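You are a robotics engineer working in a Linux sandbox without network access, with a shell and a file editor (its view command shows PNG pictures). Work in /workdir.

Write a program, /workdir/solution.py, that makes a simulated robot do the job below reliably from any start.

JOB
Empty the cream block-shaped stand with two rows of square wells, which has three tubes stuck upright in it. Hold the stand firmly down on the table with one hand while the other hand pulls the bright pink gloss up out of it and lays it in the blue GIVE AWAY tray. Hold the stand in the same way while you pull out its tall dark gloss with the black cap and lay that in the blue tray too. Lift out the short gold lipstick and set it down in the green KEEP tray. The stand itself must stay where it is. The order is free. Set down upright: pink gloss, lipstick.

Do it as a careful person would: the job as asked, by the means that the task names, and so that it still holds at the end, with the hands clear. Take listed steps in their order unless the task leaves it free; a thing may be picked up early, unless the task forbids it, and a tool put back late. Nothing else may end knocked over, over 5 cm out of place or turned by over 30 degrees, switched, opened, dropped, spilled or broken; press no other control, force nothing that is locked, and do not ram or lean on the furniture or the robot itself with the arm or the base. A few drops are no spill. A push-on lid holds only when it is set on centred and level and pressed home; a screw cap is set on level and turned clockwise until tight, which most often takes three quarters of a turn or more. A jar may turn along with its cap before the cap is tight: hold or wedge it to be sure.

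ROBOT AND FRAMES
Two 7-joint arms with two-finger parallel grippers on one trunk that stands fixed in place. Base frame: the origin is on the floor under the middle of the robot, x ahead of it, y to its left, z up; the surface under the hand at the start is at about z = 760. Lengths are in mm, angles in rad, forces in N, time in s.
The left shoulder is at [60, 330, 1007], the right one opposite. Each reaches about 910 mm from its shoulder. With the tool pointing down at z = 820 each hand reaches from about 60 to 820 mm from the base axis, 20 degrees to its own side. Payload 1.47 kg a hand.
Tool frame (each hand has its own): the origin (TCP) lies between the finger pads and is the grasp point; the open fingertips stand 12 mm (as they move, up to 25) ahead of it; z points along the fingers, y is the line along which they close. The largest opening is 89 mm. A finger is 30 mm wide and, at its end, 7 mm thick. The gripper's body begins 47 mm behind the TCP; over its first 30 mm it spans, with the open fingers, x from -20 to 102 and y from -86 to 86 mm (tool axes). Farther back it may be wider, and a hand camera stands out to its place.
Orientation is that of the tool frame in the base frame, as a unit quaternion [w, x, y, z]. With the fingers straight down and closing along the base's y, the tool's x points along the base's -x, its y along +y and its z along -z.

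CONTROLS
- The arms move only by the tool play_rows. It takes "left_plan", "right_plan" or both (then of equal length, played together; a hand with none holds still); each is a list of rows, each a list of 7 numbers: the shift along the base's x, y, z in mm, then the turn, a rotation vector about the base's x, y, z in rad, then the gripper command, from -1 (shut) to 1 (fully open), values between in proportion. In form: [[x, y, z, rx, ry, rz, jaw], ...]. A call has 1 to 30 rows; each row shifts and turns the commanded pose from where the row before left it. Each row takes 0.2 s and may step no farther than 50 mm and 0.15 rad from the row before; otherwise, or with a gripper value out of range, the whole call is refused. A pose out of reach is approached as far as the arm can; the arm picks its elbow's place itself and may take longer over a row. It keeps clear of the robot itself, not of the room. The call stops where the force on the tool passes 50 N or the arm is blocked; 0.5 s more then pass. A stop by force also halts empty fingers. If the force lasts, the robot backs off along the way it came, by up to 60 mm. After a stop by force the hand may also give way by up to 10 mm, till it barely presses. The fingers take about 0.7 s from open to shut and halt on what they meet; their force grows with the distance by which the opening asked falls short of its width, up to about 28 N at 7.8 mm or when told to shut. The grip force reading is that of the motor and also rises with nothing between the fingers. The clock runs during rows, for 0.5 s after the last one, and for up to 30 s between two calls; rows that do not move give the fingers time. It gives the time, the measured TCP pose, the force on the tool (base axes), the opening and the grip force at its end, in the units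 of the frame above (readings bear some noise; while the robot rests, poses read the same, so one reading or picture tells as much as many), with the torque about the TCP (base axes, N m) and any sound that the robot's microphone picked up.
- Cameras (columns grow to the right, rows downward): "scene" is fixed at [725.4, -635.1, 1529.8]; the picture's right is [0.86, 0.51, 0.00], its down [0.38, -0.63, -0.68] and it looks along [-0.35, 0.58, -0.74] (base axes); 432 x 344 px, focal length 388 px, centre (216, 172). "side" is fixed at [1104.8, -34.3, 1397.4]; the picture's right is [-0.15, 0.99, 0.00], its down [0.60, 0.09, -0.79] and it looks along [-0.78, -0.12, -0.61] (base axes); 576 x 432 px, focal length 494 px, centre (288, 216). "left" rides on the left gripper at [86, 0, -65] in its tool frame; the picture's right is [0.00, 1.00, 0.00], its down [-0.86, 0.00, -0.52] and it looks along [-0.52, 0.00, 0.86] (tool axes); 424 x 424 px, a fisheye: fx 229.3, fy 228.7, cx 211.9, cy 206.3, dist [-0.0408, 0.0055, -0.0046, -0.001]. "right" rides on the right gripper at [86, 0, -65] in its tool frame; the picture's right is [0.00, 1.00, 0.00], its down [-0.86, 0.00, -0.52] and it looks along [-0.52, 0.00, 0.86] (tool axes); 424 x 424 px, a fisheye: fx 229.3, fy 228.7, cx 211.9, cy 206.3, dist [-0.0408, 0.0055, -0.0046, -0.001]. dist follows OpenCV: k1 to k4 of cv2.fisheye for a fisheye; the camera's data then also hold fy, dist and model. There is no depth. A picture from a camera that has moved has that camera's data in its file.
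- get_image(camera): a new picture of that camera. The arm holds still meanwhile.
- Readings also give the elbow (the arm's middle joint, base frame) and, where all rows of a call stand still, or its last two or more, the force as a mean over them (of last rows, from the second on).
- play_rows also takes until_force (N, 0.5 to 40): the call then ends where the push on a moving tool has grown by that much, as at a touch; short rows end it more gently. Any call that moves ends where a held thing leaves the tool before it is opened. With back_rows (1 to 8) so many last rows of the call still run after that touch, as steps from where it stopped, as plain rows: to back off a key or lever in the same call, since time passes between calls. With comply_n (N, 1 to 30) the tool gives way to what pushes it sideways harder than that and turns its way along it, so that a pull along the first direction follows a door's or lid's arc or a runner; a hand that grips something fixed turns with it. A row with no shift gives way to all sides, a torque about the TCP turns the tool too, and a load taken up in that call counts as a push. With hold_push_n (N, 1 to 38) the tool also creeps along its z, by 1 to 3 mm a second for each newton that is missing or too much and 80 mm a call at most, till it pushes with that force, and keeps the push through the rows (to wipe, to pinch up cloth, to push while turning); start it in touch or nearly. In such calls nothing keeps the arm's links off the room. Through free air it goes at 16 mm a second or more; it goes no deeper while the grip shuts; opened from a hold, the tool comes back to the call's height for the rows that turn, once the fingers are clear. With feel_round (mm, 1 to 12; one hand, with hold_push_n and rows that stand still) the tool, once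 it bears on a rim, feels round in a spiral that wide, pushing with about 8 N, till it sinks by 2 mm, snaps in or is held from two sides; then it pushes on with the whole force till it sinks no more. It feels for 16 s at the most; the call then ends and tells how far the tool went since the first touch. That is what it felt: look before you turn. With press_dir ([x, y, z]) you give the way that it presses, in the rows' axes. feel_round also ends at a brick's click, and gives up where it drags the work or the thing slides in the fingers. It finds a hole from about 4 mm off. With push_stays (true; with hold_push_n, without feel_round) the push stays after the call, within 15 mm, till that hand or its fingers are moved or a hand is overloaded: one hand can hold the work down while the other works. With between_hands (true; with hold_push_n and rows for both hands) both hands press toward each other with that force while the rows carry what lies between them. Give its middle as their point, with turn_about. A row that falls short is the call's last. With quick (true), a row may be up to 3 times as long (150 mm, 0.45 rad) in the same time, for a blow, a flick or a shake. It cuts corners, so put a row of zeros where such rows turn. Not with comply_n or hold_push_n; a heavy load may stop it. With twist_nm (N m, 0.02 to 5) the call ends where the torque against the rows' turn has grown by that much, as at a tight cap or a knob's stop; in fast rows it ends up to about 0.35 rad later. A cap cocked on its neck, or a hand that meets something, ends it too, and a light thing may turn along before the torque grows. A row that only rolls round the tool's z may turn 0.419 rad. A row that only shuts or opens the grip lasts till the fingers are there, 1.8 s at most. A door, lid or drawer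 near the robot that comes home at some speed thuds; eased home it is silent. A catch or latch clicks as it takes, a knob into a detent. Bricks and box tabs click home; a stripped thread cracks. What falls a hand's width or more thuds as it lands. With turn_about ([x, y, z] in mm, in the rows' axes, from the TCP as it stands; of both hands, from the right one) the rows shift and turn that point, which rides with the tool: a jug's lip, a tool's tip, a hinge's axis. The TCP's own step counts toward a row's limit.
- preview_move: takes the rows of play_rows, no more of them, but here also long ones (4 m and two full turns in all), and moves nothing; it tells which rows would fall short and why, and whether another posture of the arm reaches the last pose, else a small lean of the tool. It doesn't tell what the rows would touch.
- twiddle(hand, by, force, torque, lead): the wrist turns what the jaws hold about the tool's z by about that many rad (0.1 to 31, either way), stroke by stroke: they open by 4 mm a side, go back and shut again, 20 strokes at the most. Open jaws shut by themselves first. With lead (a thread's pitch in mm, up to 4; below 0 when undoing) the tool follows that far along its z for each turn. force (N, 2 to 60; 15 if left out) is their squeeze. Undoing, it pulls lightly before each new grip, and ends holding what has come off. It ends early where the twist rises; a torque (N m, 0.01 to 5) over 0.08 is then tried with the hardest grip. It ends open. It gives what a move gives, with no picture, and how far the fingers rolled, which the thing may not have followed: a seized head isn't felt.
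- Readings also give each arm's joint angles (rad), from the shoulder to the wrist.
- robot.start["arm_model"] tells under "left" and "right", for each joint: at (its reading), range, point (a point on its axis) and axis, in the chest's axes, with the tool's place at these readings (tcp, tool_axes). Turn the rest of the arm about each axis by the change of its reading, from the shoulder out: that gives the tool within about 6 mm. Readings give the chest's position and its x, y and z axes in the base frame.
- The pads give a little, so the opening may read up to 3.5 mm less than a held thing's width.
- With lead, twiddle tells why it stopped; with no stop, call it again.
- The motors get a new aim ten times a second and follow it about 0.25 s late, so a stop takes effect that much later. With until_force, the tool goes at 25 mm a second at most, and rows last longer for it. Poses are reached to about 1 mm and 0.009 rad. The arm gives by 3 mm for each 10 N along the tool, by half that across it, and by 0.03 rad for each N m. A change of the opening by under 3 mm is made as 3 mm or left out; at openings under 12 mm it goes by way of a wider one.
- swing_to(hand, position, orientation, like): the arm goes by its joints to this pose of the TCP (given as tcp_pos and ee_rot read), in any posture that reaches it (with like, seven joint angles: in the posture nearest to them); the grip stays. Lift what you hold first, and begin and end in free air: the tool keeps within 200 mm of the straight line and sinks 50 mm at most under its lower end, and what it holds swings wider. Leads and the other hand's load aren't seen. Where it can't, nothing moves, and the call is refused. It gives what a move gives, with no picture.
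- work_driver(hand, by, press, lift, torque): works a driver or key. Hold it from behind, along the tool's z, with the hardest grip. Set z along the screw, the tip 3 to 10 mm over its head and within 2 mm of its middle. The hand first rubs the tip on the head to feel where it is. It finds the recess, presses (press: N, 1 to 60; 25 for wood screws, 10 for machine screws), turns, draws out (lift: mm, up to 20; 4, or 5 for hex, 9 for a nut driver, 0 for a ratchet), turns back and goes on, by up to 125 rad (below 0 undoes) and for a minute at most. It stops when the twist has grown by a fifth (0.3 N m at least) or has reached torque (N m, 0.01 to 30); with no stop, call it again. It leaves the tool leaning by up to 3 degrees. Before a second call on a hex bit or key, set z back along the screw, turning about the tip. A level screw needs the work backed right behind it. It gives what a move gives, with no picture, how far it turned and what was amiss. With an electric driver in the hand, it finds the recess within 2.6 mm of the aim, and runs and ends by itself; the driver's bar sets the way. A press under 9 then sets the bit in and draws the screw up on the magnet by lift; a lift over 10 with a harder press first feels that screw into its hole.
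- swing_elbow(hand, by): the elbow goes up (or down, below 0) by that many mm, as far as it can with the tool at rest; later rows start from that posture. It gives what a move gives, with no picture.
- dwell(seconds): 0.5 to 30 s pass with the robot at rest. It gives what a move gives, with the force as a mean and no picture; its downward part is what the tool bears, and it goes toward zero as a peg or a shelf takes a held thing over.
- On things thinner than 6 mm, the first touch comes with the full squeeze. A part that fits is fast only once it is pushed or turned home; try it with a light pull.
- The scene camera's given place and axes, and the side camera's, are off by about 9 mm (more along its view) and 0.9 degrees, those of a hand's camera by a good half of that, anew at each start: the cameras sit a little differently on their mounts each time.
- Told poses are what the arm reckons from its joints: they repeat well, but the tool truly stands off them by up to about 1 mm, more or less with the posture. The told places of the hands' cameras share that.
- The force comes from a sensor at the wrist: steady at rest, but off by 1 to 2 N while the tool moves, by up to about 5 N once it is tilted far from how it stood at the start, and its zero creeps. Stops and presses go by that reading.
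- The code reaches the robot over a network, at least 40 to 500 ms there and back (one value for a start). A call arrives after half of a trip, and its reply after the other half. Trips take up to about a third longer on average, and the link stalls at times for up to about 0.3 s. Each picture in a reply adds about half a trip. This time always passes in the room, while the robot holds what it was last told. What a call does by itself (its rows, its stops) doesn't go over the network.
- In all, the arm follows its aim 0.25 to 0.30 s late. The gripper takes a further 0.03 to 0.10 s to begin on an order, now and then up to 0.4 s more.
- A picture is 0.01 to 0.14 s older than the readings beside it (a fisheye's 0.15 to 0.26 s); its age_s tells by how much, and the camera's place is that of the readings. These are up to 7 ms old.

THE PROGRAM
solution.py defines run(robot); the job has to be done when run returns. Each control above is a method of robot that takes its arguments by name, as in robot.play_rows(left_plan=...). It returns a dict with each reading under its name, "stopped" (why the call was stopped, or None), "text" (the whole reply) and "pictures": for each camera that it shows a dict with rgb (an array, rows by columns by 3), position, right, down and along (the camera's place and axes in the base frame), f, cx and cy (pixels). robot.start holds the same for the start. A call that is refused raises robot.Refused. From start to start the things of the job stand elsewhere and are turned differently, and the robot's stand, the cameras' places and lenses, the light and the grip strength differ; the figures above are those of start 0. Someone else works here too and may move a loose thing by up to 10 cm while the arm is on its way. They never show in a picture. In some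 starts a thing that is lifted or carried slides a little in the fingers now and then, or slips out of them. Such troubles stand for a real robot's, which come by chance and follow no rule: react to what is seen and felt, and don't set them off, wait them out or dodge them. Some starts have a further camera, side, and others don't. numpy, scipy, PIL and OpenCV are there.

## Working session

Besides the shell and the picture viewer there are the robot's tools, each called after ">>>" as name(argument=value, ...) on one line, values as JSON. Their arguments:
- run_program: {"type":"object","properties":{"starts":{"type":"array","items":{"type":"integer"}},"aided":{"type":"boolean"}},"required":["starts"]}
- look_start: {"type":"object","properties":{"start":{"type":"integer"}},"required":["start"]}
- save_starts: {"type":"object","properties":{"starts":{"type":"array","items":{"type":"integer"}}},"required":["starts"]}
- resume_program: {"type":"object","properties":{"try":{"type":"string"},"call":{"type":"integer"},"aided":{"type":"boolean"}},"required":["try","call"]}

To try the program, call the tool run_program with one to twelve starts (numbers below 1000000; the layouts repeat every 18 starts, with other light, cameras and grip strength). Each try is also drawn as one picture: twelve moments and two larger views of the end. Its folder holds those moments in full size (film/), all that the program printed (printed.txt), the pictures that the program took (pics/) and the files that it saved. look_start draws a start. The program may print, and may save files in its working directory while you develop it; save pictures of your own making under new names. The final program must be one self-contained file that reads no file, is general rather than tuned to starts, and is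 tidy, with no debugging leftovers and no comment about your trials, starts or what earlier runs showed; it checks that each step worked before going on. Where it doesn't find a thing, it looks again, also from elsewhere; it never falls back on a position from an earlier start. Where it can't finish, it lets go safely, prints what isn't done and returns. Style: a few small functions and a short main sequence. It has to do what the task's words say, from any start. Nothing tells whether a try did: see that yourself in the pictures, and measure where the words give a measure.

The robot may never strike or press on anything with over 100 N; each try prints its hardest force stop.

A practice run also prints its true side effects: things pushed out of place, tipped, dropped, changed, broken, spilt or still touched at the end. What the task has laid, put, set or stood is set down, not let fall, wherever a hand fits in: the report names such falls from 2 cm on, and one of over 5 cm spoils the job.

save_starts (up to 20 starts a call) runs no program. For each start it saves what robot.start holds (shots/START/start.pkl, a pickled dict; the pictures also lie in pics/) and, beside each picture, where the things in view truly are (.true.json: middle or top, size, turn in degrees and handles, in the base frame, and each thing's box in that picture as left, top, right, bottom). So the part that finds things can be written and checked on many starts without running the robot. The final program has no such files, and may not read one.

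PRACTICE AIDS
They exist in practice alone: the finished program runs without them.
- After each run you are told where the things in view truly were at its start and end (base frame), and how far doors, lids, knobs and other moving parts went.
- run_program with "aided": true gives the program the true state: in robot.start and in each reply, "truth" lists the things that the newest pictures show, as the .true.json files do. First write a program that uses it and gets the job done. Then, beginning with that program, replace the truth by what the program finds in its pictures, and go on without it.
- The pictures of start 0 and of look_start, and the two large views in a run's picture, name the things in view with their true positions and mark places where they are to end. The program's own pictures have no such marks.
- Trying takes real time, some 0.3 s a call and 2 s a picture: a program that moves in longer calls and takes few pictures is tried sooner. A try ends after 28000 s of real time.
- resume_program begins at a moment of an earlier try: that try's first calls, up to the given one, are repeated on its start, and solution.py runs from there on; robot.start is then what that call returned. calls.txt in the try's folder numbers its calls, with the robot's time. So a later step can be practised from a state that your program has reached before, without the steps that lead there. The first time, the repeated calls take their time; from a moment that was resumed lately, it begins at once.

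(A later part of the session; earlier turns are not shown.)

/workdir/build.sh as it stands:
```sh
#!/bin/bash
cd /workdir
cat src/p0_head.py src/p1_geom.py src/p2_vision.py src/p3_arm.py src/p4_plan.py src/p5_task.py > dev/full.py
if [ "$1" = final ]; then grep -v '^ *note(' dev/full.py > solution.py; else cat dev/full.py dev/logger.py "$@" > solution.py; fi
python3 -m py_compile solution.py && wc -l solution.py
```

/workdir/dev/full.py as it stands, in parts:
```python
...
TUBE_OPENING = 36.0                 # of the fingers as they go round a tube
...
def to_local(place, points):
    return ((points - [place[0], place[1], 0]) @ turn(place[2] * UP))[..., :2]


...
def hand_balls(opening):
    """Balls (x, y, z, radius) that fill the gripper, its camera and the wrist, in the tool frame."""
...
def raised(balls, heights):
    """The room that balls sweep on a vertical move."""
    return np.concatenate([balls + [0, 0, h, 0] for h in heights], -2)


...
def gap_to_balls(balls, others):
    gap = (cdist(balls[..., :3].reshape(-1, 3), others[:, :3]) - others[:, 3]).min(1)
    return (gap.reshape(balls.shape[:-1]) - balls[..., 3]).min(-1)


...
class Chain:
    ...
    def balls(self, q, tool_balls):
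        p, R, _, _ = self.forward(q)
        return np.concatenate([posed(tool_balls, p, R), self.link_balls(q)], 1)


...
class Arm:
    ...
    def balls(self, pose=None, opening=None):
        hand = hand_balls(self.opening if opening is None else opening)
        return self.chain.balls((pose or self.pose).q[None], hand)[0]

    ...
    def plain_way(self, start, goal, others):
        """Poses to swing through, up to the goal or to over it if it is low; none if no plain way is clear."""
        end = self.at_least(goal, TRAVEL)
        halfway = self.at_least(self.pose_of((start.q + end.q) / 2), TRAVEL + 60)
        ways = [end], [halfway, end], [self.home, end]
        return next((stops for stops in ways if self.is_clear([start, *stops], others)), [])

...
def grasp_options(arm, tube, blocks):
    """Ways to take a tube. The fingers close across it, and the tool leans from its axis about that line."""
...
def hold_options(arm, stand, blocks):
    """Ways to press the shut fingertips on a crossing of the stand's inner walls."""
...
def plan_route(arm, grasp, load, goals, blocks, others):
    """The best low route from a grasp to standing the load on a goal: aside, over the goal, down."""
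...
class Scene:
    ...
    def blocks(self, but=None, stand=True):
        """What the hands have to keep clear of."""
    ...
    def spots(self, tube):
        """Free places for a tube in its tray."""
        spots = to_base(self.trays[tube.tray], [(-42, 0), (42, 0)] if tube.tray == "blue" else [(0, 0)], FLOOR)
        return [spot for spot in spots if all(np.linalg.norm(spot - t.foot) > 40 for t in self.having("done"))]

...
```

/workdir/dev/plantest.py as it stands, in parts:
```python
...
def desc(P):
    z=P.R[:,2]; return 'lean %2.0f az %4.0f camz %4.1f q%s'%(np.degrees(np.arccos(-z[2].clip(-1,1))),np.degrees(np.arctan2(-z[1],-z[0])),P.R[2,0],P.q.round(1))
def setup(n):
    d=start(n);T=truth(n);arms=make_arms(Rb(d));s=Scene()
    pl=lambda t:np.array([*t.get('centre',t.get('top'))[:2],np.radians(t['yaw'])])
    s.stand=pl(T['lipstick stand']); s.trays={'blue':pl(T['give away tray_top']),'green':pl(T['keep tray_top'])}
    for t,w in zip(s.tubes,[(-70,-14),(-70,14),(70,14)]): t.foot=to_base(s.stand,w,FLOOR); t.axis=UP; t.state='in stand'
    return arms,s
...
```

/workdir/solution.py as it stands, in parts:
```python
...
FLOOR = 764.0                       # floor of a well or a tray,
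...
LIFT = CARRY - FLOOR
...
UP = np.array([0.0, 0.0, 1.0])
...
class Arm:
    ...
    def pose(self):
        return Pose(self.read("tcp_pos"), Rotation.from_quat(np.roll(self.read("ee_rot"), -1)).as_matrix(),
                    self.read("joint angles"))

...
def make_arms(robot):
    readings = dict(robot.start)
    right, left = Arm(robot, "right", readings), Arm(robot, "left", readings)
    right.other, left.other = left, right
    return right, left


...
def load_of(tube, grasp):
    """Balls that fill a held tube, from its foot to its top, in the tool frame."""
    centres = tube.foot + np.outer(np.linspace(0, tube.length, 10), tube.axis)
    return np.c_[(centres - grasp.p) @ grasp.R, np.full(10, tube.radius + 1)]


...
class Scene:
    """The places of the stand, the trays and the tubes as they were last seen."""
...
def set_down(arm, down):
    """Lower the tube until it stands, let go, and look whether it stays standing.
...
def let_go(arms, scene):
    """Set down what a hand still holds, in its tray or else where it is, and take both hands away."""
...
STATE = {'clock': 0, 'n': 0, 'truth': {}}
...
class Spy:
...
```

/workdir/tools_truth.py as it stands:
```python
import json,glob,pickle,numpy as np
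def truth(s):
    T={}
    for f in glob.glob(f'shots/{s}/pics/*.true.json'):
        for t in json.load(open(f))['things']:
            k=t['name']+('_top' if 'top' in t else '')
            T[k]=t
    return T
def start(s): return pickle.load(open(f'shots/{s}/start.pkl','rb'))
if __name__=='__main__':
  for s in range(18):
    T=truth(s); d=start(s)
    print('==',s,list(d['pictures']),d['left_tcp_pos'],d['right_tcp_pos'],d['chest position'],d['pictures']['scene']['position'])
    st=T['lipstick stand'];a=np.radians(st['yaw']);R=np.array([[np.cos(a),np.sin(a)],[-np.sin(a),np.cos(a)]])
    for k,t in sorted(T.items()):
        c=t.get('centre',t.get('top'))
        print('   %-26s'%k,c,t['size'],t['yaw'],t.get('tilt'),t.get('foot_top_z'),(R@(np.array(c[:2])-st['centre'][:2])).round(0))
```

>>> resume_program(try="019_start58", call=116, aided=true)

```text
start 58: the program ran to its end; ended at 1555 s after 708 calls; force stops 0; side effects: none; picture: runs/021_start58/film.png
truly, at the start (base frame, mm): lipstick stand middle [525.0, 80.0, 778.0], turned -64.0 degrees; fuchsia lip gloss middle [569.0, 23.0, 794.0], turned -19.0 degrees; give away tray top [495.0, -250.0, 764.0], turned 18.0 degrees; berry lip gloss middle [507.0, 149.0, 796.0], turned -94.0 degrees; keep tray top [665.0, -20.0, 764.0], turned -90.0 degrees; berry lip gloss wand middle [507.0, 149.0, 815.0], turned -94.0 degrees; scarlet lipstick cap middle [481.0, 136.0, 817.0], turned -84.0 degrees; give away tray middle [495.0, -250.0, 774.0], turned 18.0 degrees; fuchsia lip gloss wand middle [569.0, 23.0, 812.0], turned -19.0 degrees; nude lip gloss wand middle [681.0, -184.0, 767.0], turned -174.0 degrees; nude lip gloss middle [679.0, -165.0, 767.0], turned -174.0 degrees
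truly, at the end (base frame, mm): lipstick stand middle [536.0, 93.0, 778.0], turned -63.0 degrees; fuchsia lip gloss middle [454.0, -263.0, 794.0], turned -19.0 degrees; give away tray top [495.0, -250.0, 764.0], turned 18.0 degrees; berry lip gloss middle [526.0, -233.0, 796.0], turned -149.0 degrees; scarlet lipstick middle [665.0, -20.0, 779.0], turned -84.0 degrees; keep tray top [665.0, -20.0, 764.0], turned -90.0 degrees; fuchsia lip gloss wand middle [454.0, -263.0, 812.0], turned -19.0 degrees; berry lip gloss wand middle [526.0, -233.0, 815.0], turned -149.0 degrees; give away tray middle [495.0, -250.0, 774.0], turned 18.0 degrees; glass of water middle [650.0, -550.0, 806.0], turned -90.0 degrees
   TRUTH change 1 stand (array([525.,  79., 778.]), -64.0, 0) -> (array([535.,  93., 778.]), -62.0, 0)
   TRUTH change 3 darkcap (array([ 527., -230.,  889.]), -152.0, 5) -> (array([ 526., -233.,  815.]), -149.0, 0)
[70 397s] stray gold lipstick [533.79  93.6 ] 0.36 [650.72  -6.03 764.  ] [0. 0. 1.]
[98 445s] stray gold lipstick [650.72  -6.03] 0.58 [664.25 -18.5  764.  ] [0. 0. 1.]
[126 493s] stray pink gloss [533.79  93.6 ] 0.04 [694.43 150.94 760.  ] [-0. -0.  1.]
[154 543s] stray pink gloss [430   0] 0.03 [ 504.61 -174.8   760.  ] [ 0. -0.  1.]
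[182 590s] stray pink gloss [650   0] 0.15 [726.89 122.95 768.  ] [0.59 0.81 0.  ]
[210 637s] stray pink gloss [430 210] 0.0 [233.86 121.47 768.  ] [0.93 0.38 0.  ]
[240 688s] stray pink gloss [650 210] 0.2 [764.16 119.5  768.  ] [0.13 0.99 0.  ]
[268 736s] stray pink gloss [ 430 -210] 0.79 [ 454.58 -262.37  764.  ] [0. 0. 1.]
[296 783s] stray pink gloss [ 454.58 -262.37] 0.8 [ 454.62 -262.6   764.  ] [-0. -0.  1.]
[298 792s] plan dark gloss right 0.34 True
Setback: the dark gloss is not between the fingers. Looking again.
[361 928s] plan dark gloss right 0.67 True
Setback: the dark gloss is not between the fingers. Looking again.
[448 1107s] stray dark gloss [558.24  87.69] 0.36 [621.6  -32.94 764.  ] [0. 0. 1.]
[476 1154s] stray dark gloss [650   0] 0.49 [771.18 186.67 767.5 ] [ 0.04 -1.    0.  ]
[506 1206s] stray dark gloss [772.94 138.7 ] 0.5 [802.12 180.29 767.5 ] [-0.31 -0.95  0.  ]
[536 1255s] stray dark gloss [650 210] 0.62 [551.27 130.49 760.  ] [ 0. -0.  1.]
[564 1303s] stray dark gloss [551.27 130.49] 0.45 [572.86  86.41 760.  ] [-0.  0.  1.]
[592 1351s] stray dark gloss [430   0] 0.49 [292.55  -0.43 760.  ] [ 0. -0.  1.]
[620 1398s] stray dark gloss [292.55  -0.43] 0.34 [278.51 -24.13 760.  ] [ 0. -0.  1.]
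[648 1446s] stray dark gloss [430 210] 0.44 [316.89 146.52 760.  ] [0. 0. 1.]
[678 1498s] stray dark gloss [ 650 -210] 0.81 [ 527.83 -231.71  764.  ] [-0. -0.  1.]
[706 1547s] stray dark gloss [ 527.83 -231.71] 0.9 [ 525.53 -231.03  764.  ] [-0.  0.  1.]
Done: the gold lipstick stands in the green tray.
Done: the dark gloss stands in the blue tray.
Done: the pink gloss stands in the blue tray.
cpu 159
```

```bash
cd /workdir; cat > dev/resume58.py <<'E'


SHOW=('plan','set down','check')
def run(robot):
    r=Spy(robot); arms=make_arms(r); scene=Scene(); a=arms[0]; t=scene.tubes[1]
    a.opening=0; arms[1].opening=0; arms[1].pressing=-UP
    down=a.pose._replace(p=a.pose.p-LIFT*UP)
    t.foot=np.r_[down.p[:2]+10*a.pose.R[:2,2],FLOOR]; t.axis=UP; t.state='in hand'
    a.tube=t; a.load=load_of(t,down)
    try: set_down(a,down)
    except Setback as e: print(e)
    print(t.state,t.foot,STATE['truth']['darkcap'])
    let_go(arms,scene)
E
./build.sh dev/resume58.py && tail -3 solution.py
```

```text
1192 solution.py
    except Setback as e: print(e)
    print(t.state,t.foot,STATE['truth']['darkcap'])
    let_go(arms,scene)
```

>>> resume_program(try="019_start58", call=116, aided=true)

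```text
start 58: the program ran to its end; ended at 291 s after 12 calls; force stops 0; side effects: none; picture: runs/022_start58/film.png
truly, at the start (base frame, mm): lipstick stand middle [525.0, 80.0, 778.0], turned -64.0 degrees; fuchsia lip gloss middle [569.0, 23.0, 794.0], turned -19.0 degrees; give away tray top [495.0, -250.0, 764.0], turned 18.0 degrees; berry lip gloss middle [507.0, 149.0, 796.0], turned -94.0 degrees; keep tray top [665.0, -20.0, 764.0], turned -90.0 degrees; berry lip gloss wand middle [507.0, 149.0, 815.0], turned -94.0 degrees; scarlet lipstick cap middle [481.0, 136.0, 817.0], turned -84.0 degrees; give away tray middle [495.0, -250.0, 774.0], turned 18.0 degrees; fuchsia lip gloss wand middle [569.0, 23.0, 812.0], turned -19.0 degrees; nude lip gloss wand middle [681.0, -184.0, 767.0], turned -174.0 degrees; nude lip gloss middle [679.0, -165.0, 767.0], turned -174.0 degrees
truly, at the end (base frame, mm): lipstick stand middle [522.0, 81.0, 778.0], turned -64.0 degrees; fuchsia lip gloss middle [454.0, -263.0, 794.0], turned -19.0 degrees; give away tray top [495.0, -250.0, 764.0], turned 18.0 degrees; berry lip gloss middle [529.0, -233.0, 796.0], turned -152.0 degrees; scarlet lipstick middle [665.0, -20.0, 779.0], turned -84.0 degrees; keep tray top [665.0, -20.0, 764.0], turned -90.0 degrees; fuchsia lip gloss wand middle [454.0, -263.0, 812.0], turned -19.0 degrees; berry lip gloss wand middle [529.0, -233.0, 815.0], turned -152.0 degrees; give away tray middle [495.0, -250.0, 774.0], turned 18.0 degrees; glass of water middle [650.0, -550.0, 806.0], turned -90.0 degrees
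[3 275s] set down True [ 0.1 -0.1 42.7] [-0.6  0.5 20.9]
   TRUTH change 4 darkcap (array([ 526., -231.,  816.]), -152.0, 5) -> (array([ 529., -233.,  815.]), -152.0, 0)
[7 279s] check dark gloss 0.91
done [ 533.98 -235.    764.  ] (array([ 529., -233.,  815.]), -152.0, 0)
   TRUTH change 10 stand (array([525.,  79., 778.]), -64.0, 0) -> (array([522.,  81., 778.]), -64.0, 0)
```

```bash
cd /workdir; cat > dev/quiet.py <<'E'


STATE['tilts'] = 0
SHOW = ('stray',)
_note = note
def note(*a):
    if a[0] == 'set down' and abs(a[2][2]) > 2.8: print('slid', a[2])
    _note(*a)
E
./build.sh dev/quiet.py
```

```text
1187 solution.py
```

>>> run_program(starts=[58,29,18,38,62,63,64,65], aided=true)

```text
start 58: the program ran to its end; ended at 378 s after 169 calls; force stops 0; side effects: none; picture: runs/023_start58/film.png
truly, at the start (base frame, mm): lipstick stand middle [525.0, 80.0, 778.0], turned -64.0 degrees; fuchsia lip gloss middle [569.0, 23.0, 794.0], turned -19.0 degrees; give away tray top [495.0, -250.0, 764.0], turned 18.0 degrees; berry lip gloss middle [507.0, 149.0, 796.0], turned -94.0 degrees; keep tray top [665.0, -20.0, 764.0], turned -90.0 degrees; berry lip gloss wand middle [507.0, 149.0, 815.0], turned -94.0 degrees; scarlet lipstick cap middle [481.0, 136.0, 817.0], turned -84.0 degrees; give away tray middle [495.0, -250.0, 774.0], turned 18.0 degrees; fuchsia lip gloss wand middle [569.0, 23.0, 812.0], turned -19.0 degrees; nude lip gloss wand middle [681.0, -184.0, 767.0], turned -174.0 degrees; nude lip gloss middle [679.0, -165.0, 767.0], turned -174.0 degrees
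truly, at the end (base frame, mm): lipstick stand middle [526.0, 78.0, 778.0], turned -64.0 degrees; fuchsia lip gloss middle [455.0, -261.0, 794.0], turned -19.0 degrees; give away tray top [495.0, -250.0, 764.0], turned 18.0 degrees; berry lip gloss middle [533.0, -235.0, 796.0], turned -153.0 degrees; scarlet lipstick middle [666.0, -18.0, 779.0], turned -85.0 degrees; keep tray top [665.0, -20.0, 764.0], turned -90.0 degrees; fuchsia lip gloss wand middle [455.0, -261.0, 812.0], turned -19.0 degrees; berry lip gloss wand middle [533.0, -235.0, 815.0], turned -153.0 degrees; give away tray middle [495.0, -250.0, 774.0], turned 18.0 degrees; glass of water middle [650.0, -550.0, 806.0], turned -90.0 degrees
slid [ 1.04 -0.21  5.24]
Done: the gold lipstick stands in the green tray.
Done: the dark gloss stands in the blue tray.
Done: the pink gloss stands in the blue tray.
cpu 74

start 29: the program ran to its end; ended at 402 s after 173 calls; force stops 0; side effects: none; picture: runs/023_start29/film.png
truly, at the start (base frame, mm): lipstick stand middle [531.0, 309.0, 778.0], turned 31.0 degrees; fuchsia lip gloss middle [584.0, 357.0, 794.0], turned 76.0 degrees; give away tray top [424.0, -236.0, 764.0], turned 44.0 degrees; berry lip gloss middle [464.0, 285.0, 796.0], turned 1.0 degrees; scarlet lipstick middle [478.0, 261.0, 779.0], turned 11.0 degrees; keep tray top [598.0, -5.0, 764.0], turned -139.0 degrees; berry lip gloss wand middle [464.0, 285.0, 815.0], turned 1.0 degrees; scarlet lipstick cap middle [478.0, 261.0, 817.0], turned 11.0 degrees; fuchsia lip gloss wand middle [584.0, 357.0, 812.0], turned 76.0 degrees; give away tray middle [424.0, -236.0, 774.0], turned 44.0 degrees; swatch tile middle [730.0, 455.0, 763.0], turned -87.0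 degrees; peach mini lip gloss middle [740.0, 163.0, 767.0], turned -39.0 degrees; keep tray middle [598.0, -5.0, 774.0], turned -139.0 degrees; peach mini lip gloss wand middle [750.0, 175.0, 767.0], turned -39.0 degrees; pink mini lip gloss middle [751.0, 153.0, 766.0], turned -39.0 degrees; pink mini lip gloss wand middle [759.0, 163.0, 766.0], turned -39.0 degrees
truly, at the end (base frame, mm): lipstick stand middle [532.0, 309.0, 778.0], turned 31.0 degrees; fuchsia lip gloss middle [395.0, -266.0, 794.0], turned 106.0 degrees; give away tray top [424.0, -236.0, 764.0], turned 44.0 degrees; berry lip gloss middle [453.0, -206.0, 796.0], turned -30.0 degrees; scarlet lipstick middle [599.0, -5.0, 779.0], turned 12.0 degrees; keep tray top [598.0, -5.0, 764.0], turned -139.0 degrees; fuchsia lip gloss wand middle [395.0, -266.0, 812.0], turned 106.0 degrees; berry lip gloss wand middle [453.0, -206.0, 815.0], turned -30.0 degrees; give away tray middle [424.0, -236.0, 774.0], turned 44.0 degrees; glass of water middle [650.0, -550.0, 806.0], turned -90.0 degrees
slid [ 0.1   0.13 18.14]
Done: the gold lipstick stands in the green tray.
Done: the dark gloss stands in the blue tray.
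Done: the pink gloss stands in the blue tray.
cpu 102

start 18: the program ran to its end; ended at 386 s after 169 calls; force stops 0; side effects: none; picture: runs/023_start18/film.png
truly, at the start (base frame, mm): lipstick stand middle [388.0, -16.0, 778.0], turned -73.0 degrees; fuchsia lip gloss middle [422.0, -79.0, 794.0], turned -28.0 degrees; give away tray top [443.0, -289.0, 764.0], turned -36.0 degrees; berry lip gloss middle [381.0, 55.0, 796.0], turned -103.0 degrees; keep tray top [665.0, -120.0, 764.0], turned -90.0 degrees; berry lip gloss wand middle [381.0, 55.0, 815.0], turned -103.0 degrees; scarlet lipstick cap middle [354.0, 47.0, 817.0], turned -93.0 degrees; fuchsia lip gloss wand middle [422.0, -79.0, 812.0], turned -28.0 degrees; give away tray middle [443.0, -289.0, 774.0], turned -36.0 degrees; nude lip gloss middle [679.0, -265.0, 767.0], turned -174.0 degrees; keep tray middle [665.0, -120.0, 774.0], turned -90.0 degrees
truly, at the end (base frame, mm): lipstick stand middle [390.0, -16.0, 778.0], turned -73.0 degrees; fuchsia lip gloss middle [408.0, -264.0, 794.0], turned 2.0 degrees; give away tray top [443.0, -289.0, 764.0], turned -36.0 degrees; berry lip gloss middle [476.0, -313.0, 796.0], turned -104.0 degrees; scarlet lipstick middle [667.0, -117.0, 779.0], turned -153.0 degrees; keep tray top [665.0, -120.0, 764.0], turned -90.0 degrees; berry lip gloss wand middle [476.0, -313.0, 815.0], turned -104.0 degrees; fuchsia lip gloss wand middle [408.0, -264.0, 812.0], turned 2.0 degrees; give away tray middle [443.0, -289.0, 774.0], turned -36.0 degrees
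slid [ 0.32 -0.98  2.94]
Done: the gold lipstick stands in the green tray.
Done: the dark gloss stands in the blue tray.
Done: the pink gloss stands in the blue tray.
cpu 56

start 38: the program ran to its end; ended at 345 s after 169 calls; force stops 0; side effects: none; picture: runs/023_start38/film.png
truly, at the start (base frame, mm): lipstick stand middle [565.0, -148.0, 778.0], turned -119.0 degrees; fuchsia lip gloss middle [543.0, -216.0, 794.0], turned -74.0 degrees; give away tray top [471.0, -380.0, 764.0], turned -79.0 degrees; berry lip gloss middle [611.0, -94.0, 796.0], turned -149.0 degrees; scarlet lipstick middle [587.0, -80.0, 779.0], turned -139.0 degrees; keep tray top [715.0, -70.0, 764.0], turned -90.0 degrees; fuchsia lip gloss wand middle [543.0, -216.0, 812.0], turned -74.0 degrees; give away tray middle [471.0, -380.0, 774.0], turned -79.0 degrees; berry lip gloss wand middle [611.0, -94.0, 815.0], turned -149.0 degrees; scarlet lipstick cap middle [587.0, -80.0, 817.0], turned -139.0 degrees
truly, at the end (base frame, mm): lipstick stand middle [564.0, -149.0, 778.0], turned -119.0 degrees; fuchsia lip gloss middle [461.0, -336.0, 794.0], turned -104.0 degrees; give away tray top [471.0, -380.0, 764.0], turned -79.0 degrees; berry lip gloss middle [478.0, -419.0, 796.0], turned -148.0 degrees; scarlet lipstick middle [716.0, -66.0, 779.0], turned -109.0 degrees; keep tray top [715.0, -70.0, 764.0], turned -90.0 degrees; berry lip gloss wand middle [478.0, -419.0, 815.0], turned -148.0 degrees; fuchsia lip gloss wand middle [461.0, -336.0, 812.0], turned -104.0 degrees; give away tray middle [471.0, -380.0, 774.0], turned -79.0 degrees
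Done: the gold lipstick stands in the green tray.
Done: the dark gloss stands in the blue tray.
Done: the pink gloss stands in the blue tray.
cpu 56

start 62: the program ran to its end; ended at 367 s after 171 calls; force stops 0; side effects: none; picture: runs/023_start62/film.png
truly, at the start (base frame, mm): lipstick stand middle [400.0, 151.0, 778.0], turned 118.0 degrees; fuchsia lip gloss middle [355.0, 206.0, 794.0], turned 163.0 degrees; give away tray top [459.0, -334.0, 764.0], turned 86.0 degrees; berry lip gloss middle [421.0, 83.0, 796.0], turned 88.0 degrees; keep tray top [551.0, 14.0, 764.0], turned -100.0 degrees; berry lip gloss wand middle [421.0, 83.0, 815.0], turned 88.0 degrees; fuchsia lip gloss wand middle [355.0, 206.0, 812.0], turned 163.0 degrees; scarlet lipstick cap middle [445.0, 96.0, 817.0], turned 98.0 degrees; give away tray middle [459.0, -334.0, 774.0], turned 86.0 degrees; nude lip gloss middle [629.0, -215.0, 767.0], turned -174.0 degrees; keep tray middle [551.0, 14.0, 774.0], turned -100.0 degrees; nude lip gloss wand middle [631.0, -234.0, 767.0], turned -174.0 degrees; clear lip gloss middle [704.0, -202.0, 767.0], turned 176.0 degrees; clear lip gloss wand middle [703.0, -221.0, 767.0], turned 176.0 degrees; coral lip gloss wand middle [719.0, -214.0, 767.0], turned -4.0 degrees; coral lip gloss middle [717.0, -232.0, 767.0], turned -4.0 degrees
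truly, at the end (base frame, mm): lipstick stand middle [400.0, 152.0, 778.0], turned 118.0 degrees; fuchsia lip gloss middle [461.0, -288.0, 794.0], turned 133.0 degrees; give away tray top [459.0, -334.0, 764.0], turned 86.0 degrees; berry lip gloss middle [453.0, -376.0, 796.0], turned 90.0 degrees; scarlet lipstick middle [550.0, 19.0, 779.0], turned 98.0 degrees; keep tray top [551.0, 14.0, 764.0], turned -100.0 degrees; berry lip gloss wand middle [453.0, -376.0, 815.0], turned 90.0 degrees; fuchsia lip gloss wand middle [461.0, -288.0, 812.0], turned 133.0 degrees; give away tray middle [459.0, -334.0, 774.0], turned 86.0 degrees; glass of water middle [600.0, -600.0, 806.0], turned -90.0 degrees
Done: the gold lipstick stands in the green tray.
Done: the dark gloss stands in the blue tray.
Done: the pink gloss stands in the blue tray.
cpu 71

start 63: the program ran to its end; ended at 420 s after 171 calls; force stops 0; side effects: none; picture: runs/023_start63/film.png
truly, at the start (base frame, mm): lipstick stand middle [418.0, 226.0, 778.0], turned 66.0 degrees; fuchsia lip gloss middle [433.0, 296.0, 794.0], turned 111.0 degrees; give away tray top [482.0, -308.0, 764.0], turned -43.0 degrees; berry lip gloss middle [377.0, 167.0, 796.0], turned 36.0 degrees; keep tray top [602.0, 17.0, 764.0], turned 112.0 degrees; berry lip gloss wand middle [377.0, 167.0, 815.0], turned 36.0 degrees; scarlet lipstick cap middle [403.0, 156.0, 817.0], turned 46.0 degrees; fuchsia lip gloss wand middle [433.0, 296.0, 812.0], turned 111.0 degrees; give away tray middle [482.0, -308.0, 774.0], turned -43.0 degrees; keep tray middle [602.0, 17.0, 774.0], turned 112.0 degrees
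truly, at the end (base frame, mm): lipstick stand middle [419.0, 225.0, 778.0], turned 67.0 degrees; fuchsia lip gloss middle [508.0, -337.0, 794.0], turned 111.0 degrees; give away tray top [482.0, -308.0, 764.0], turned -43.0 degrees; berry lip gloss middle [450.0, -278.0, 796.0], turned -24.0 degrees; scarlet lipstick middle [600.0, 19.0, 779.0], turned 46.0 degrees; keep tray top [602.0, 17.0, 764.0], turned 112.0 degrees; berry lip gloss wand middle [450.0, -278.0, 815.0], turned -24.0 degrees; fuchsia lip gloss wand middle [508.0, -337.0, 812.0], turned 111.0 degrees; give away tray middle [482.0, -308.0, 774.0], turned -43.0 degrees
Done: the gold lipstick stands in the green tray.
Done: the dark gloss stands in the blue tray.
Done: the pink gloss stands in the blue tray.
cpu 69

start 64: the program ran to its end; ended at 395 s after 172 calls; force stops 0; side effects: none; picture: runs/023_start64/film.png
truly, at the start (base frame, mm): lipstick stand middle [520.0, -76.0, 778.0], turned 100.0 degrees; fuchsia lip gloss middle [494.0, -10.0, 794.0], turned 145.0 degrees; give away tray top [398.0, -223.0, 764.0], turned -91.0 degrees; berry lip gloss middle [519.0, -147.0, 796.0], turned 70.0 degrees; keep tray top [665.0, -120.0, 764.0], turned -90.0 degrees; fuchsia lip gloss wand middle [494.0, -10.0, 812.0], turned 145.0 degrees; berry lip gloss wand middle [519.0, -147.0, 815.0], turned 70.0 degrees; give away tray middle [398.0, -223.0, 774.0], turned -91.0 degrees; scarlet lipstick cap middle [546.0, -142.0, 817.0], turned 80.0 degrees; nude lip gloss wand middle [681.0, -284.0, 767.0], turned -174.0 degrees; nude lip gloss middle [679.0, -265.0, 767.0], turned -174.0 degrees
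truly, at the end (base frame, mm): lipstick stand middle [521.0, -76.0, 778.0], turned 100.0 degrees; fuchsia lip gloss middle [398.0, -177.0, 794.0], turned 55.0 degrees; give away tray top [398.0, -223.0, 764.0], turned -91.0 degrees; berry lip gloss middle [394.0, -260.0, 796.0], turned 74.0 degrees; scarlet lipstick middle [667.0, -116.0, 779.0], turned 80.0 degrees; keep tray top [665.0, -120.0, 764.0], turned -90.0 degrees; berry lip gloss wand middle [394.0, -260.0, 815.0], turned 74.0 degrees; fuchsia lip gloss wand middle [398.0, -177.0, 812.0], turned 55.0 degrees; give away tray middle [398.0, -223.0, 774.0], turned -91.0 degrees
slid [0.53 0.04 4.84]
Done: the gold lipstick stands in the green tray.
Done: the dark gloss stands in the blue tray.
Done: the pink gloss stands in the blue tray.
cpu 81

start 65: the program ran to its end; ended at 422 s after 173 calls; force stops 0; side effects: none; picture: runs/023_start65/film.png
truly, at the start (base frame, mm): lipstick stand middle [531.0, 309.0, 778.0], turned 31.0 degrees; fuchsia lip gloss middle [584.0, 357.0, 794.0], turned 76.0 degrees; give away tray top [424.0, -236.0, 764.0], turned 44.0 degrees; berry lip gloss middle [464.0, 285.0, 796.0], turned 1.0 degrees; keep tray top [598.0, -5.0, 764.0], turned -139.0 degrees; berry lip gloss wand middle [464.0, 285.0, 815.0], turned 1.0 degrees; scarlet lipstick cap middle [478.0, 261.0, 817.0], turned 11.0 degrees; keep tray middle [598.0, -5.0, 774.0], turned -139.0 degrees; fuchsia lip gloss wand middle [584.0, 357.0, 812.0], turned 76.0 degrees; give away tray middle [424.0, -236.0, 774.0], turned 44.0 degrees; nude lip gloss middle [679.0, -165.0, 767.0], turned -174.0 degrees; nude lip gloss wand middle [681.0, -184.0, 767.0], turned -174.0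 degrees; clear lip gloss middle [754.0, -152.0, 767.0], turned 176.0 degrees; slim cherry lipstick middle [770.0, -46.0, 766.0], turned -22.0 degrees; clear lip gloss wand middle [753.0, -171.0, 767.0], turned 176.0 degrees; coral lip gloss wand middle [769.0, -163.0, 767.0], turned -4.0 degrees
truly, at the end (base frame, mm): lipstick stand middle [533.0, 309.0, 778.0], turned 31.0 degrees; fuchsia lip gloss middle [392.0, -267.0, 794.0], turned 106.0 degrees; give away tray top [424.0, -236.0, 764.0], turned 44.0 degrees; berry lip gloss middle [453.0, -207.0, 796.0], turned -29.0 degrees; scarlet lipstick middle [598.0, -1.0, 779.0], turned 11.0 degrees; keep tray top [598.0, -5.0, 764.0], turned -139.0 degrees; fuchsia lip gloss wand middle [392.0, -267.0, 812.0], turned 106.0 degrees; berry lip gloss wand middle [453.0, -207.0, 815.0], turned -29.0 degrees; give away tray middle [424.0, -236.0, 774.0], turned 44.0 degrees; glass of water middle [650.0, -550.0, 806.0], turned -90.0 degrees
Done: the gold lipstick stands in the green tray.
Done: the dark gloss stands in the blue tray.
Done: the pink gloss stands in the blue tray.
cpu 103
```

```bash
cd /workdir; cat > dev/l14.py <<'E'
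import sys,time; sys.path[:0]=['.','dev']
from plantest import *
arms,s=setup(14)
for a in arms: a.opening=TUBE_OPENING
gold,dark,pink=s.tubes
gold.state='lost'; pink.state='lost'
for arm in arms:
    G=grasp_options(arm,dark,s.blocks(but=dark)); H=hold_options(arm.other,s.stand,s.blocks(stand=False))
    print(arm.side,len(G),len(H))
    holding=arm.other.chain.balls(np.array([h.q for _,h in H]),hand_balls(0)); hc=np.array([c for c,_ in H])
    rows=[]
    for c,g in G:
        gap=gap_to_balls(holding,raised(arm.balls(g,TUBE_OPENING),(0,55,110))); i=gap.argmax()
        rows.append((gap[i],c,hc[i],g,H[i][1]))
    rows.sort(key=lambda r:-r[0])
    for r in rows[:8]: print(np.round(r[:3],2),desc(r[3]),'|',desc(r[4]),to_local(s.stand,r[4].p))
    if arm.side=='right':
        for r in rows[:8]:
            hb=arm.other.balls(r[4],0)
            print(bool(arm.plain_way(arm.home,r[3],hb+[0,0,0,10])),plan_route(arm,r[3],load_of(dark,r[3]),s.spots(dark),s.blocks(but=dark),hb)[0])
E
OMP_NUM_THREADS=2 python3 dev/l14.py
```

```text
right 62 322
[8.08 0.38 1.7 ] lean 30 az -165 camz  0.5 q[ 0.8  0.9 -0.1  1.2 -0.3  0.6  0.7] | lean 62 az -160 camz  0.0 q[ 1.5  1.3 -1.1  1.9  0.2  0.   2.8] [ 24.74 -18.5 ]
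[2.15 0.33 1.7 ] lean 30 az -150 camz  0.5 q[ 0.8  0.9 -0.1  1.3 -0.1  0.5  0.3] | lean 62 az -160 camz  0.0 q[ 1.5  1.3 -1.1  1.9  0.2  0.   2.8] [ 24.74 -18.5 ]
[-0.12  0.69  1.7 ] lean 30 az  180 camz -0.5 q[ 0.9  1.  -0.1  1.  -0.4  0.8 -2.1] | lean 62 az -160 camz  0.0 q[ 1.5  1.3 -1.1  1.9  0.2  0.   2.8] [ 24.74 -18.5 ]
[-0.37  0.35  1.7 ] lean 30 az -120 camz  0.5 q[ 0.6  0.9  0.1  1.2  0.2  0.5 -0.6] | lean 62 az -160 camz  0.0 q[ 1.5  1.3 -1.1  1.9  0.2  0.   2.8] [ 24.74 -18.5 ]
[-0.58  0.69  1.7 ] lean 30 az  180 camz  0.5 q[ 0.9  1.  -0.1  1.  -0.4  0.8  1. ] | lean 62 az -160 camz  0.0 q[ 1.5  1.3 -1.1  1.9  0.2  0.   2.8] [ 24.74 -18.5 ]
[-1.46  0.33  1.7 ] lean 30 az -135 camz  0.5 q[ 0.7  0.9  0.   1.3  0.1  0.5 -0.1] | lean 62 az -160 camz  0.0 q[ 1.5  1.3 -1.1  1.9  0.2  0.   2.8] [ 24.74 -18.5 ]
[-5.25  0.46  1.7 ] lean 30 az  180 camz -0.5 q[ 0.9  1.  -0.1  1.  -0.4  0.8 -2.1] | lean 62 az -160 camz  0.0 q[ 1.5  1.3 -1.1  1.9  0.2  0.   2.8] [ 24.74 -18.5 ]
[-5.83  0.46  1.7 ] lean 30 az  180 camz  0.5 q[ 0.9  1.  -0.1  1.  -0.4  0.8  1. ] | lean 62 az -160 camz  0.0 q[ 1.5  1.3 -1.1  1.9  0.2  0.   2.8] [ 24.74 -18.5 ]
True 0.2775394214231399
True 0.2012708265307778
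False inf
True 0.5368283980830727
False inf
True 0.23340343549105974
False inf
False inf
left 268 286
[107.35   0.85   1.08] lean 72 az  105 camz  1.0 q[-0.3  0.7  0.2  1.8  1.4  1.1 -2.4] | lean 50 az  -80 camz  0.0 q[ 0.2  1.2  0.2  0.8  0.7  1.1 -0.2] [69.77 -5.01]
[105.42   0.66   1.08] lean 60 az  105 camz  0.9 q[-0.2  0.6  0.2  1.8  1.3  1.  -2.3] | lean 50 az  -80 camz  0.0 q[ 0.2  1.2  0.2  0.8  0.7  1.1 -0.2] [69.77 -5.01]
[104.67   0.85   1.08] lean 72 az  120 camz  1.0 q[-0.2  0.6  0.2  2.   1.8  1.  -2.6] | lean 50 az  -80 camz  0.0 q[ 0.2  1.2  0.2  0.8  0.7  1.1 -0.2] [69.77 -5.01]
[103.41   0.47   1.08] lean 45 az  105 camz  0.7 q[-0.1  0.5  0.2  1.8  1.   0.8 -2. ] | lean 50 az  -80 camz  0.0 q[ 0.2  1.2  0.2  0.8  0.7  1.1 -0.2] [69.77 -5.01]
[103.03   0.25   1.08] lean 15 az  105 camz -0.3 q[0.1 0.5 0.1 1.7 0.3 0.8 1.8] | lean 50 az  -80 camz  0.0 q[ 0.2  1.2  0.2  0.8  0.7  1.1 -0.2] [69.77 -5.01]
[102.79   0.66   1.08] lean 60 az  120 camz  0.9 q[-0.1  0.5  0.1  2.   1.6  0.8 -2.4] | lean 50 az  -80 camz  0.0 q[ 0.2  1.2  0.2  0.8  0.7  1.1 -0.2] [69.77 -5.01]
[102.59   0.33   1.08] lean 30 az  105 camz -0.5 q[0.  0.5 0.1 1.8 0.6 0.7 1.5] | lean 50 az  -80 camz  0.0 q[ 0.2  1.2  0.2  0.8  0.7  1.1 -0.2] [69.77 -5.01]
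[102.1    0.85   1.08] lean 72 az   90 camz  1.0 q[-0.3  0.8  0.2  1.5  1.1  1.3 -2.3] | lean 50 az  -80 camz  0.0 q[ 0.2  1.2  0.2  0.8  0.7  1.1 -0.2] [69.77 -5.01]
```

```bash
cd /workdir; ./build.sh final; grep -n "note\|truth\|start [0-9]\|debug\|TODO\|open(" solution.py; awk 'length>115{print FNR": "length}' solution.py; sed -n '/^# -* the steps/,$p' solution.py; cp solution.py dev/final_candidate_1.py
```

```text
1122 solution.py
5:blue tray. Lengths are in mm, angles in rad, forces in N, all in the base frame unless noted.
502:        """Take note of where the tube left the hand. It counts as lost until it is seen again."""
984:    """Look whether the stand is still in its place, and take note of a slight shift."""
# ---------------------------------------------------------------- the steps

def choose_move(arms, scene):
    """The best next move, fallen tubes first. A hold ends before the gloss is down only if it has to."""
    for state, low_route in product(("astray", "in stand"), (True, False)):
        best = NO_PLAN
        for arm, tube in product(arms, scene.having(state)):
            if not low_route or (tube.axis[2] > np.sin(STEEP) and tube.tries < 3):
                best = min(best, plan_move(scene, tube, arm, low_route), key=lambda plan: plan.cost)
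            if best.cost < 0.6:
                break
        if np.isfinite(best.cost):
            return best
    raise Setback("no tube can be reached safely")


def recheck_stand(arm, scene):
    """Look whether the stand is still in its place, and take note of a slight shift."""
    place, _, agreeing = fit_stand([arm.look().picture], [scene.stand], arm.mount, arm.white)
    if agreeing < 0.2 or np.any(abs(place - scene.stand) > [6, 6, 0.07]):
        raise Setback("the stand has been moved")
    scene.shift_stand(place)


def hold_stand(arm, hold, scene):
    """Press the shut fingertips down on the stand's inner walls, and leave them pressing."""
    planned = scene.stand
    arm.grip(0)
    arm.travel(hold._replace(p=hold.p + 100 * UP))
    recheck_stand(arm, scene)
    p = to_base(scene.stand, to_local(planned, hold.p), hold.p[2])
    arm.move(p + 9 * UP, hold.R, step=5, until_force=5)
    if not arm.touch_down(p[2] - 7, 4):
        raise Setback("the stand is not under the holding hand")
    arm.press()


def check_hold(arm):
    if arm.read("force")[2] < 0.6 * HOLD_FORCE:
        raise Setback("the stand is not held down")


def take_tube(plan, scene):
    """Line up on the tube, shut the fingers round it and pull it straight up."""
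    arm, tube, grasp = plan.arm, plan.tube, plan.grasp
    planned, arm.load = tube.foot, load_of(tube, grasp)
    tube.tries += 1
    if plan.hold:
        hold_stand(arm.other, plan.hold, scene)
    arm.grip(TUBE_OPENING)
    arm.travel(grasp._replace(p=grasp.p + LIFT * UP))
    arm.move(grasp.p + 65 * way_out(grasp.R), grasp.R)
    if tube.state == "in stand":
        recheck_stand(arm, scene)
    p = grasp.p + tube.foot - planned
    arm.move(p + 55 * way_out(grasp.R), grasp.R)
    arm.feel_to(p)
    if plan.hold:
        check_hold(arm.other)
    arm.grip(0)
    if arm.read("gripper_width") < tube.radius:
        tube.misses.append(tube.middle())
    arm.tube, tube.state = tube, "in hand"
    arm.check_grip()
    arm.move(p + LIFT * UP, step=12)


def carry_to_tray(arm, route, scene):
    """Bring the tube to over its tray, by the route if there is one, and give the pose to set it down in."""
    if route:
        for stop in route[:-1]:
            arm.move(stop.p, stop.R, step=25)
        return route[-1]
    arm.other.park()
    for _, down in set_down_options(arm, arm.load, scene.spots(arm.tube), scene.blocks()):
        if arm.plain_way(arm.at_least(arm.pose, TRAVEL), down, arm.other.balls()):
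            arm.travel(down._replace(p=down.p + LIFT * UP))
            return down
    raise Setback(f"there is no way to the {arm.tube.tray} tray")


def recheck_tray(arm, scene):
    """Look whether the tray under the hand is still in its place. The hand may hide much of it."""
    colour = arm.tube.tray
    score, place = find_tray(arm.look(), colour, scene.trays[colour])
    shift = abs(alike(place, scene.trays[colour]) - scene.trays[colour])
    if score > 0.25 and np.any(shift > ([18, 18, 0.25] if score > 0.5 else [35, 35, 0.4])):
        raise Setback(f"the {colour} tray has been moved")


def set_down(arm, down):
    """Lower the tube until it stands, let go, and look whether it stays standing.

    A tube that has slid in the fingers meets the floor of the tray that much sooner.
    """
    tube = arm.tube
    if arm.play(arm.line(down.p + 30 * UP, down.R, step=5), until_force=4):
        arm.move(arm.pose.p + 4 * UP)
    touched = arm.touch_down(down.p[2] - 15, 3)
    if not touched or np.linalg.norm(arm.pose.p - down.p) > MOST_SLIDE:
        raise Setback(f"the {tube.name} did not meet the floor of the tray")
    arm.release()
    arm.move(down.p + 75 * UP, step=15)
    tube.foot[2], tube.axis = FLOOR, UP
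    if not seen_standing(arm.look(), tube):
        raise Setback(f"the {tube.name} is not seen standing in the tray")
    tube.state = "done"


def deliver(arm, route, scene):
    down = carry_to_tray(arm, route, scene)
    recheck_tray(arm, scene)
    set_down(arm, down)
    park_both((arm, arm.other))


def move_tubes(arms, scene):
    for arm in arms:
        if arm.tube:
            deliver(arm, None, scene)
    while scene.having("in stand", "astray"):
        plan = choose_move(arms, scene)
        take_tube(plan, scene)
        deliver(plan.arm, plan.route, scene)


def let_go(arms, scene):
    """Set down what a hand still holds, in its tray or else where it is, and take both hands away."""
    gently = suppress(Setback, arms[0].robot.Refused)
    for arm in arms:
        with gently:
            if arm.tube:
                set_down(arm, carry_to_tray(arm, None, scene))
        with gently:
            if arm.tube and arm.touch_down(TABLE, 3):
                arm.release()
    with gently:
        park_both(arms)


def run(robot):
    arms, scene = make_arms(robot), Scene()
    for attempt in range(1, ATTEMPTS + 1):
        try:
            survey(arms, scene)
            if not scene.having("in stand", "astray", "in hand"):
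                break
            move_tubes(arms, scene)
        except (Setback, robot.Refused) as setback:
            print(f"Setback: {setback}. Looking again.")
            for arm in arms:
                arm.swerve = 0.35 * np.sin(2 * attempt)
    let_go(arms, scene)
    for tube in scene.tubes:
        print(f"Done: the {tube.name} stands in the {tube.tray} tray." if tube.state == "done" else
              f"Not done: the {tube.name} is {tube.state}.")
```

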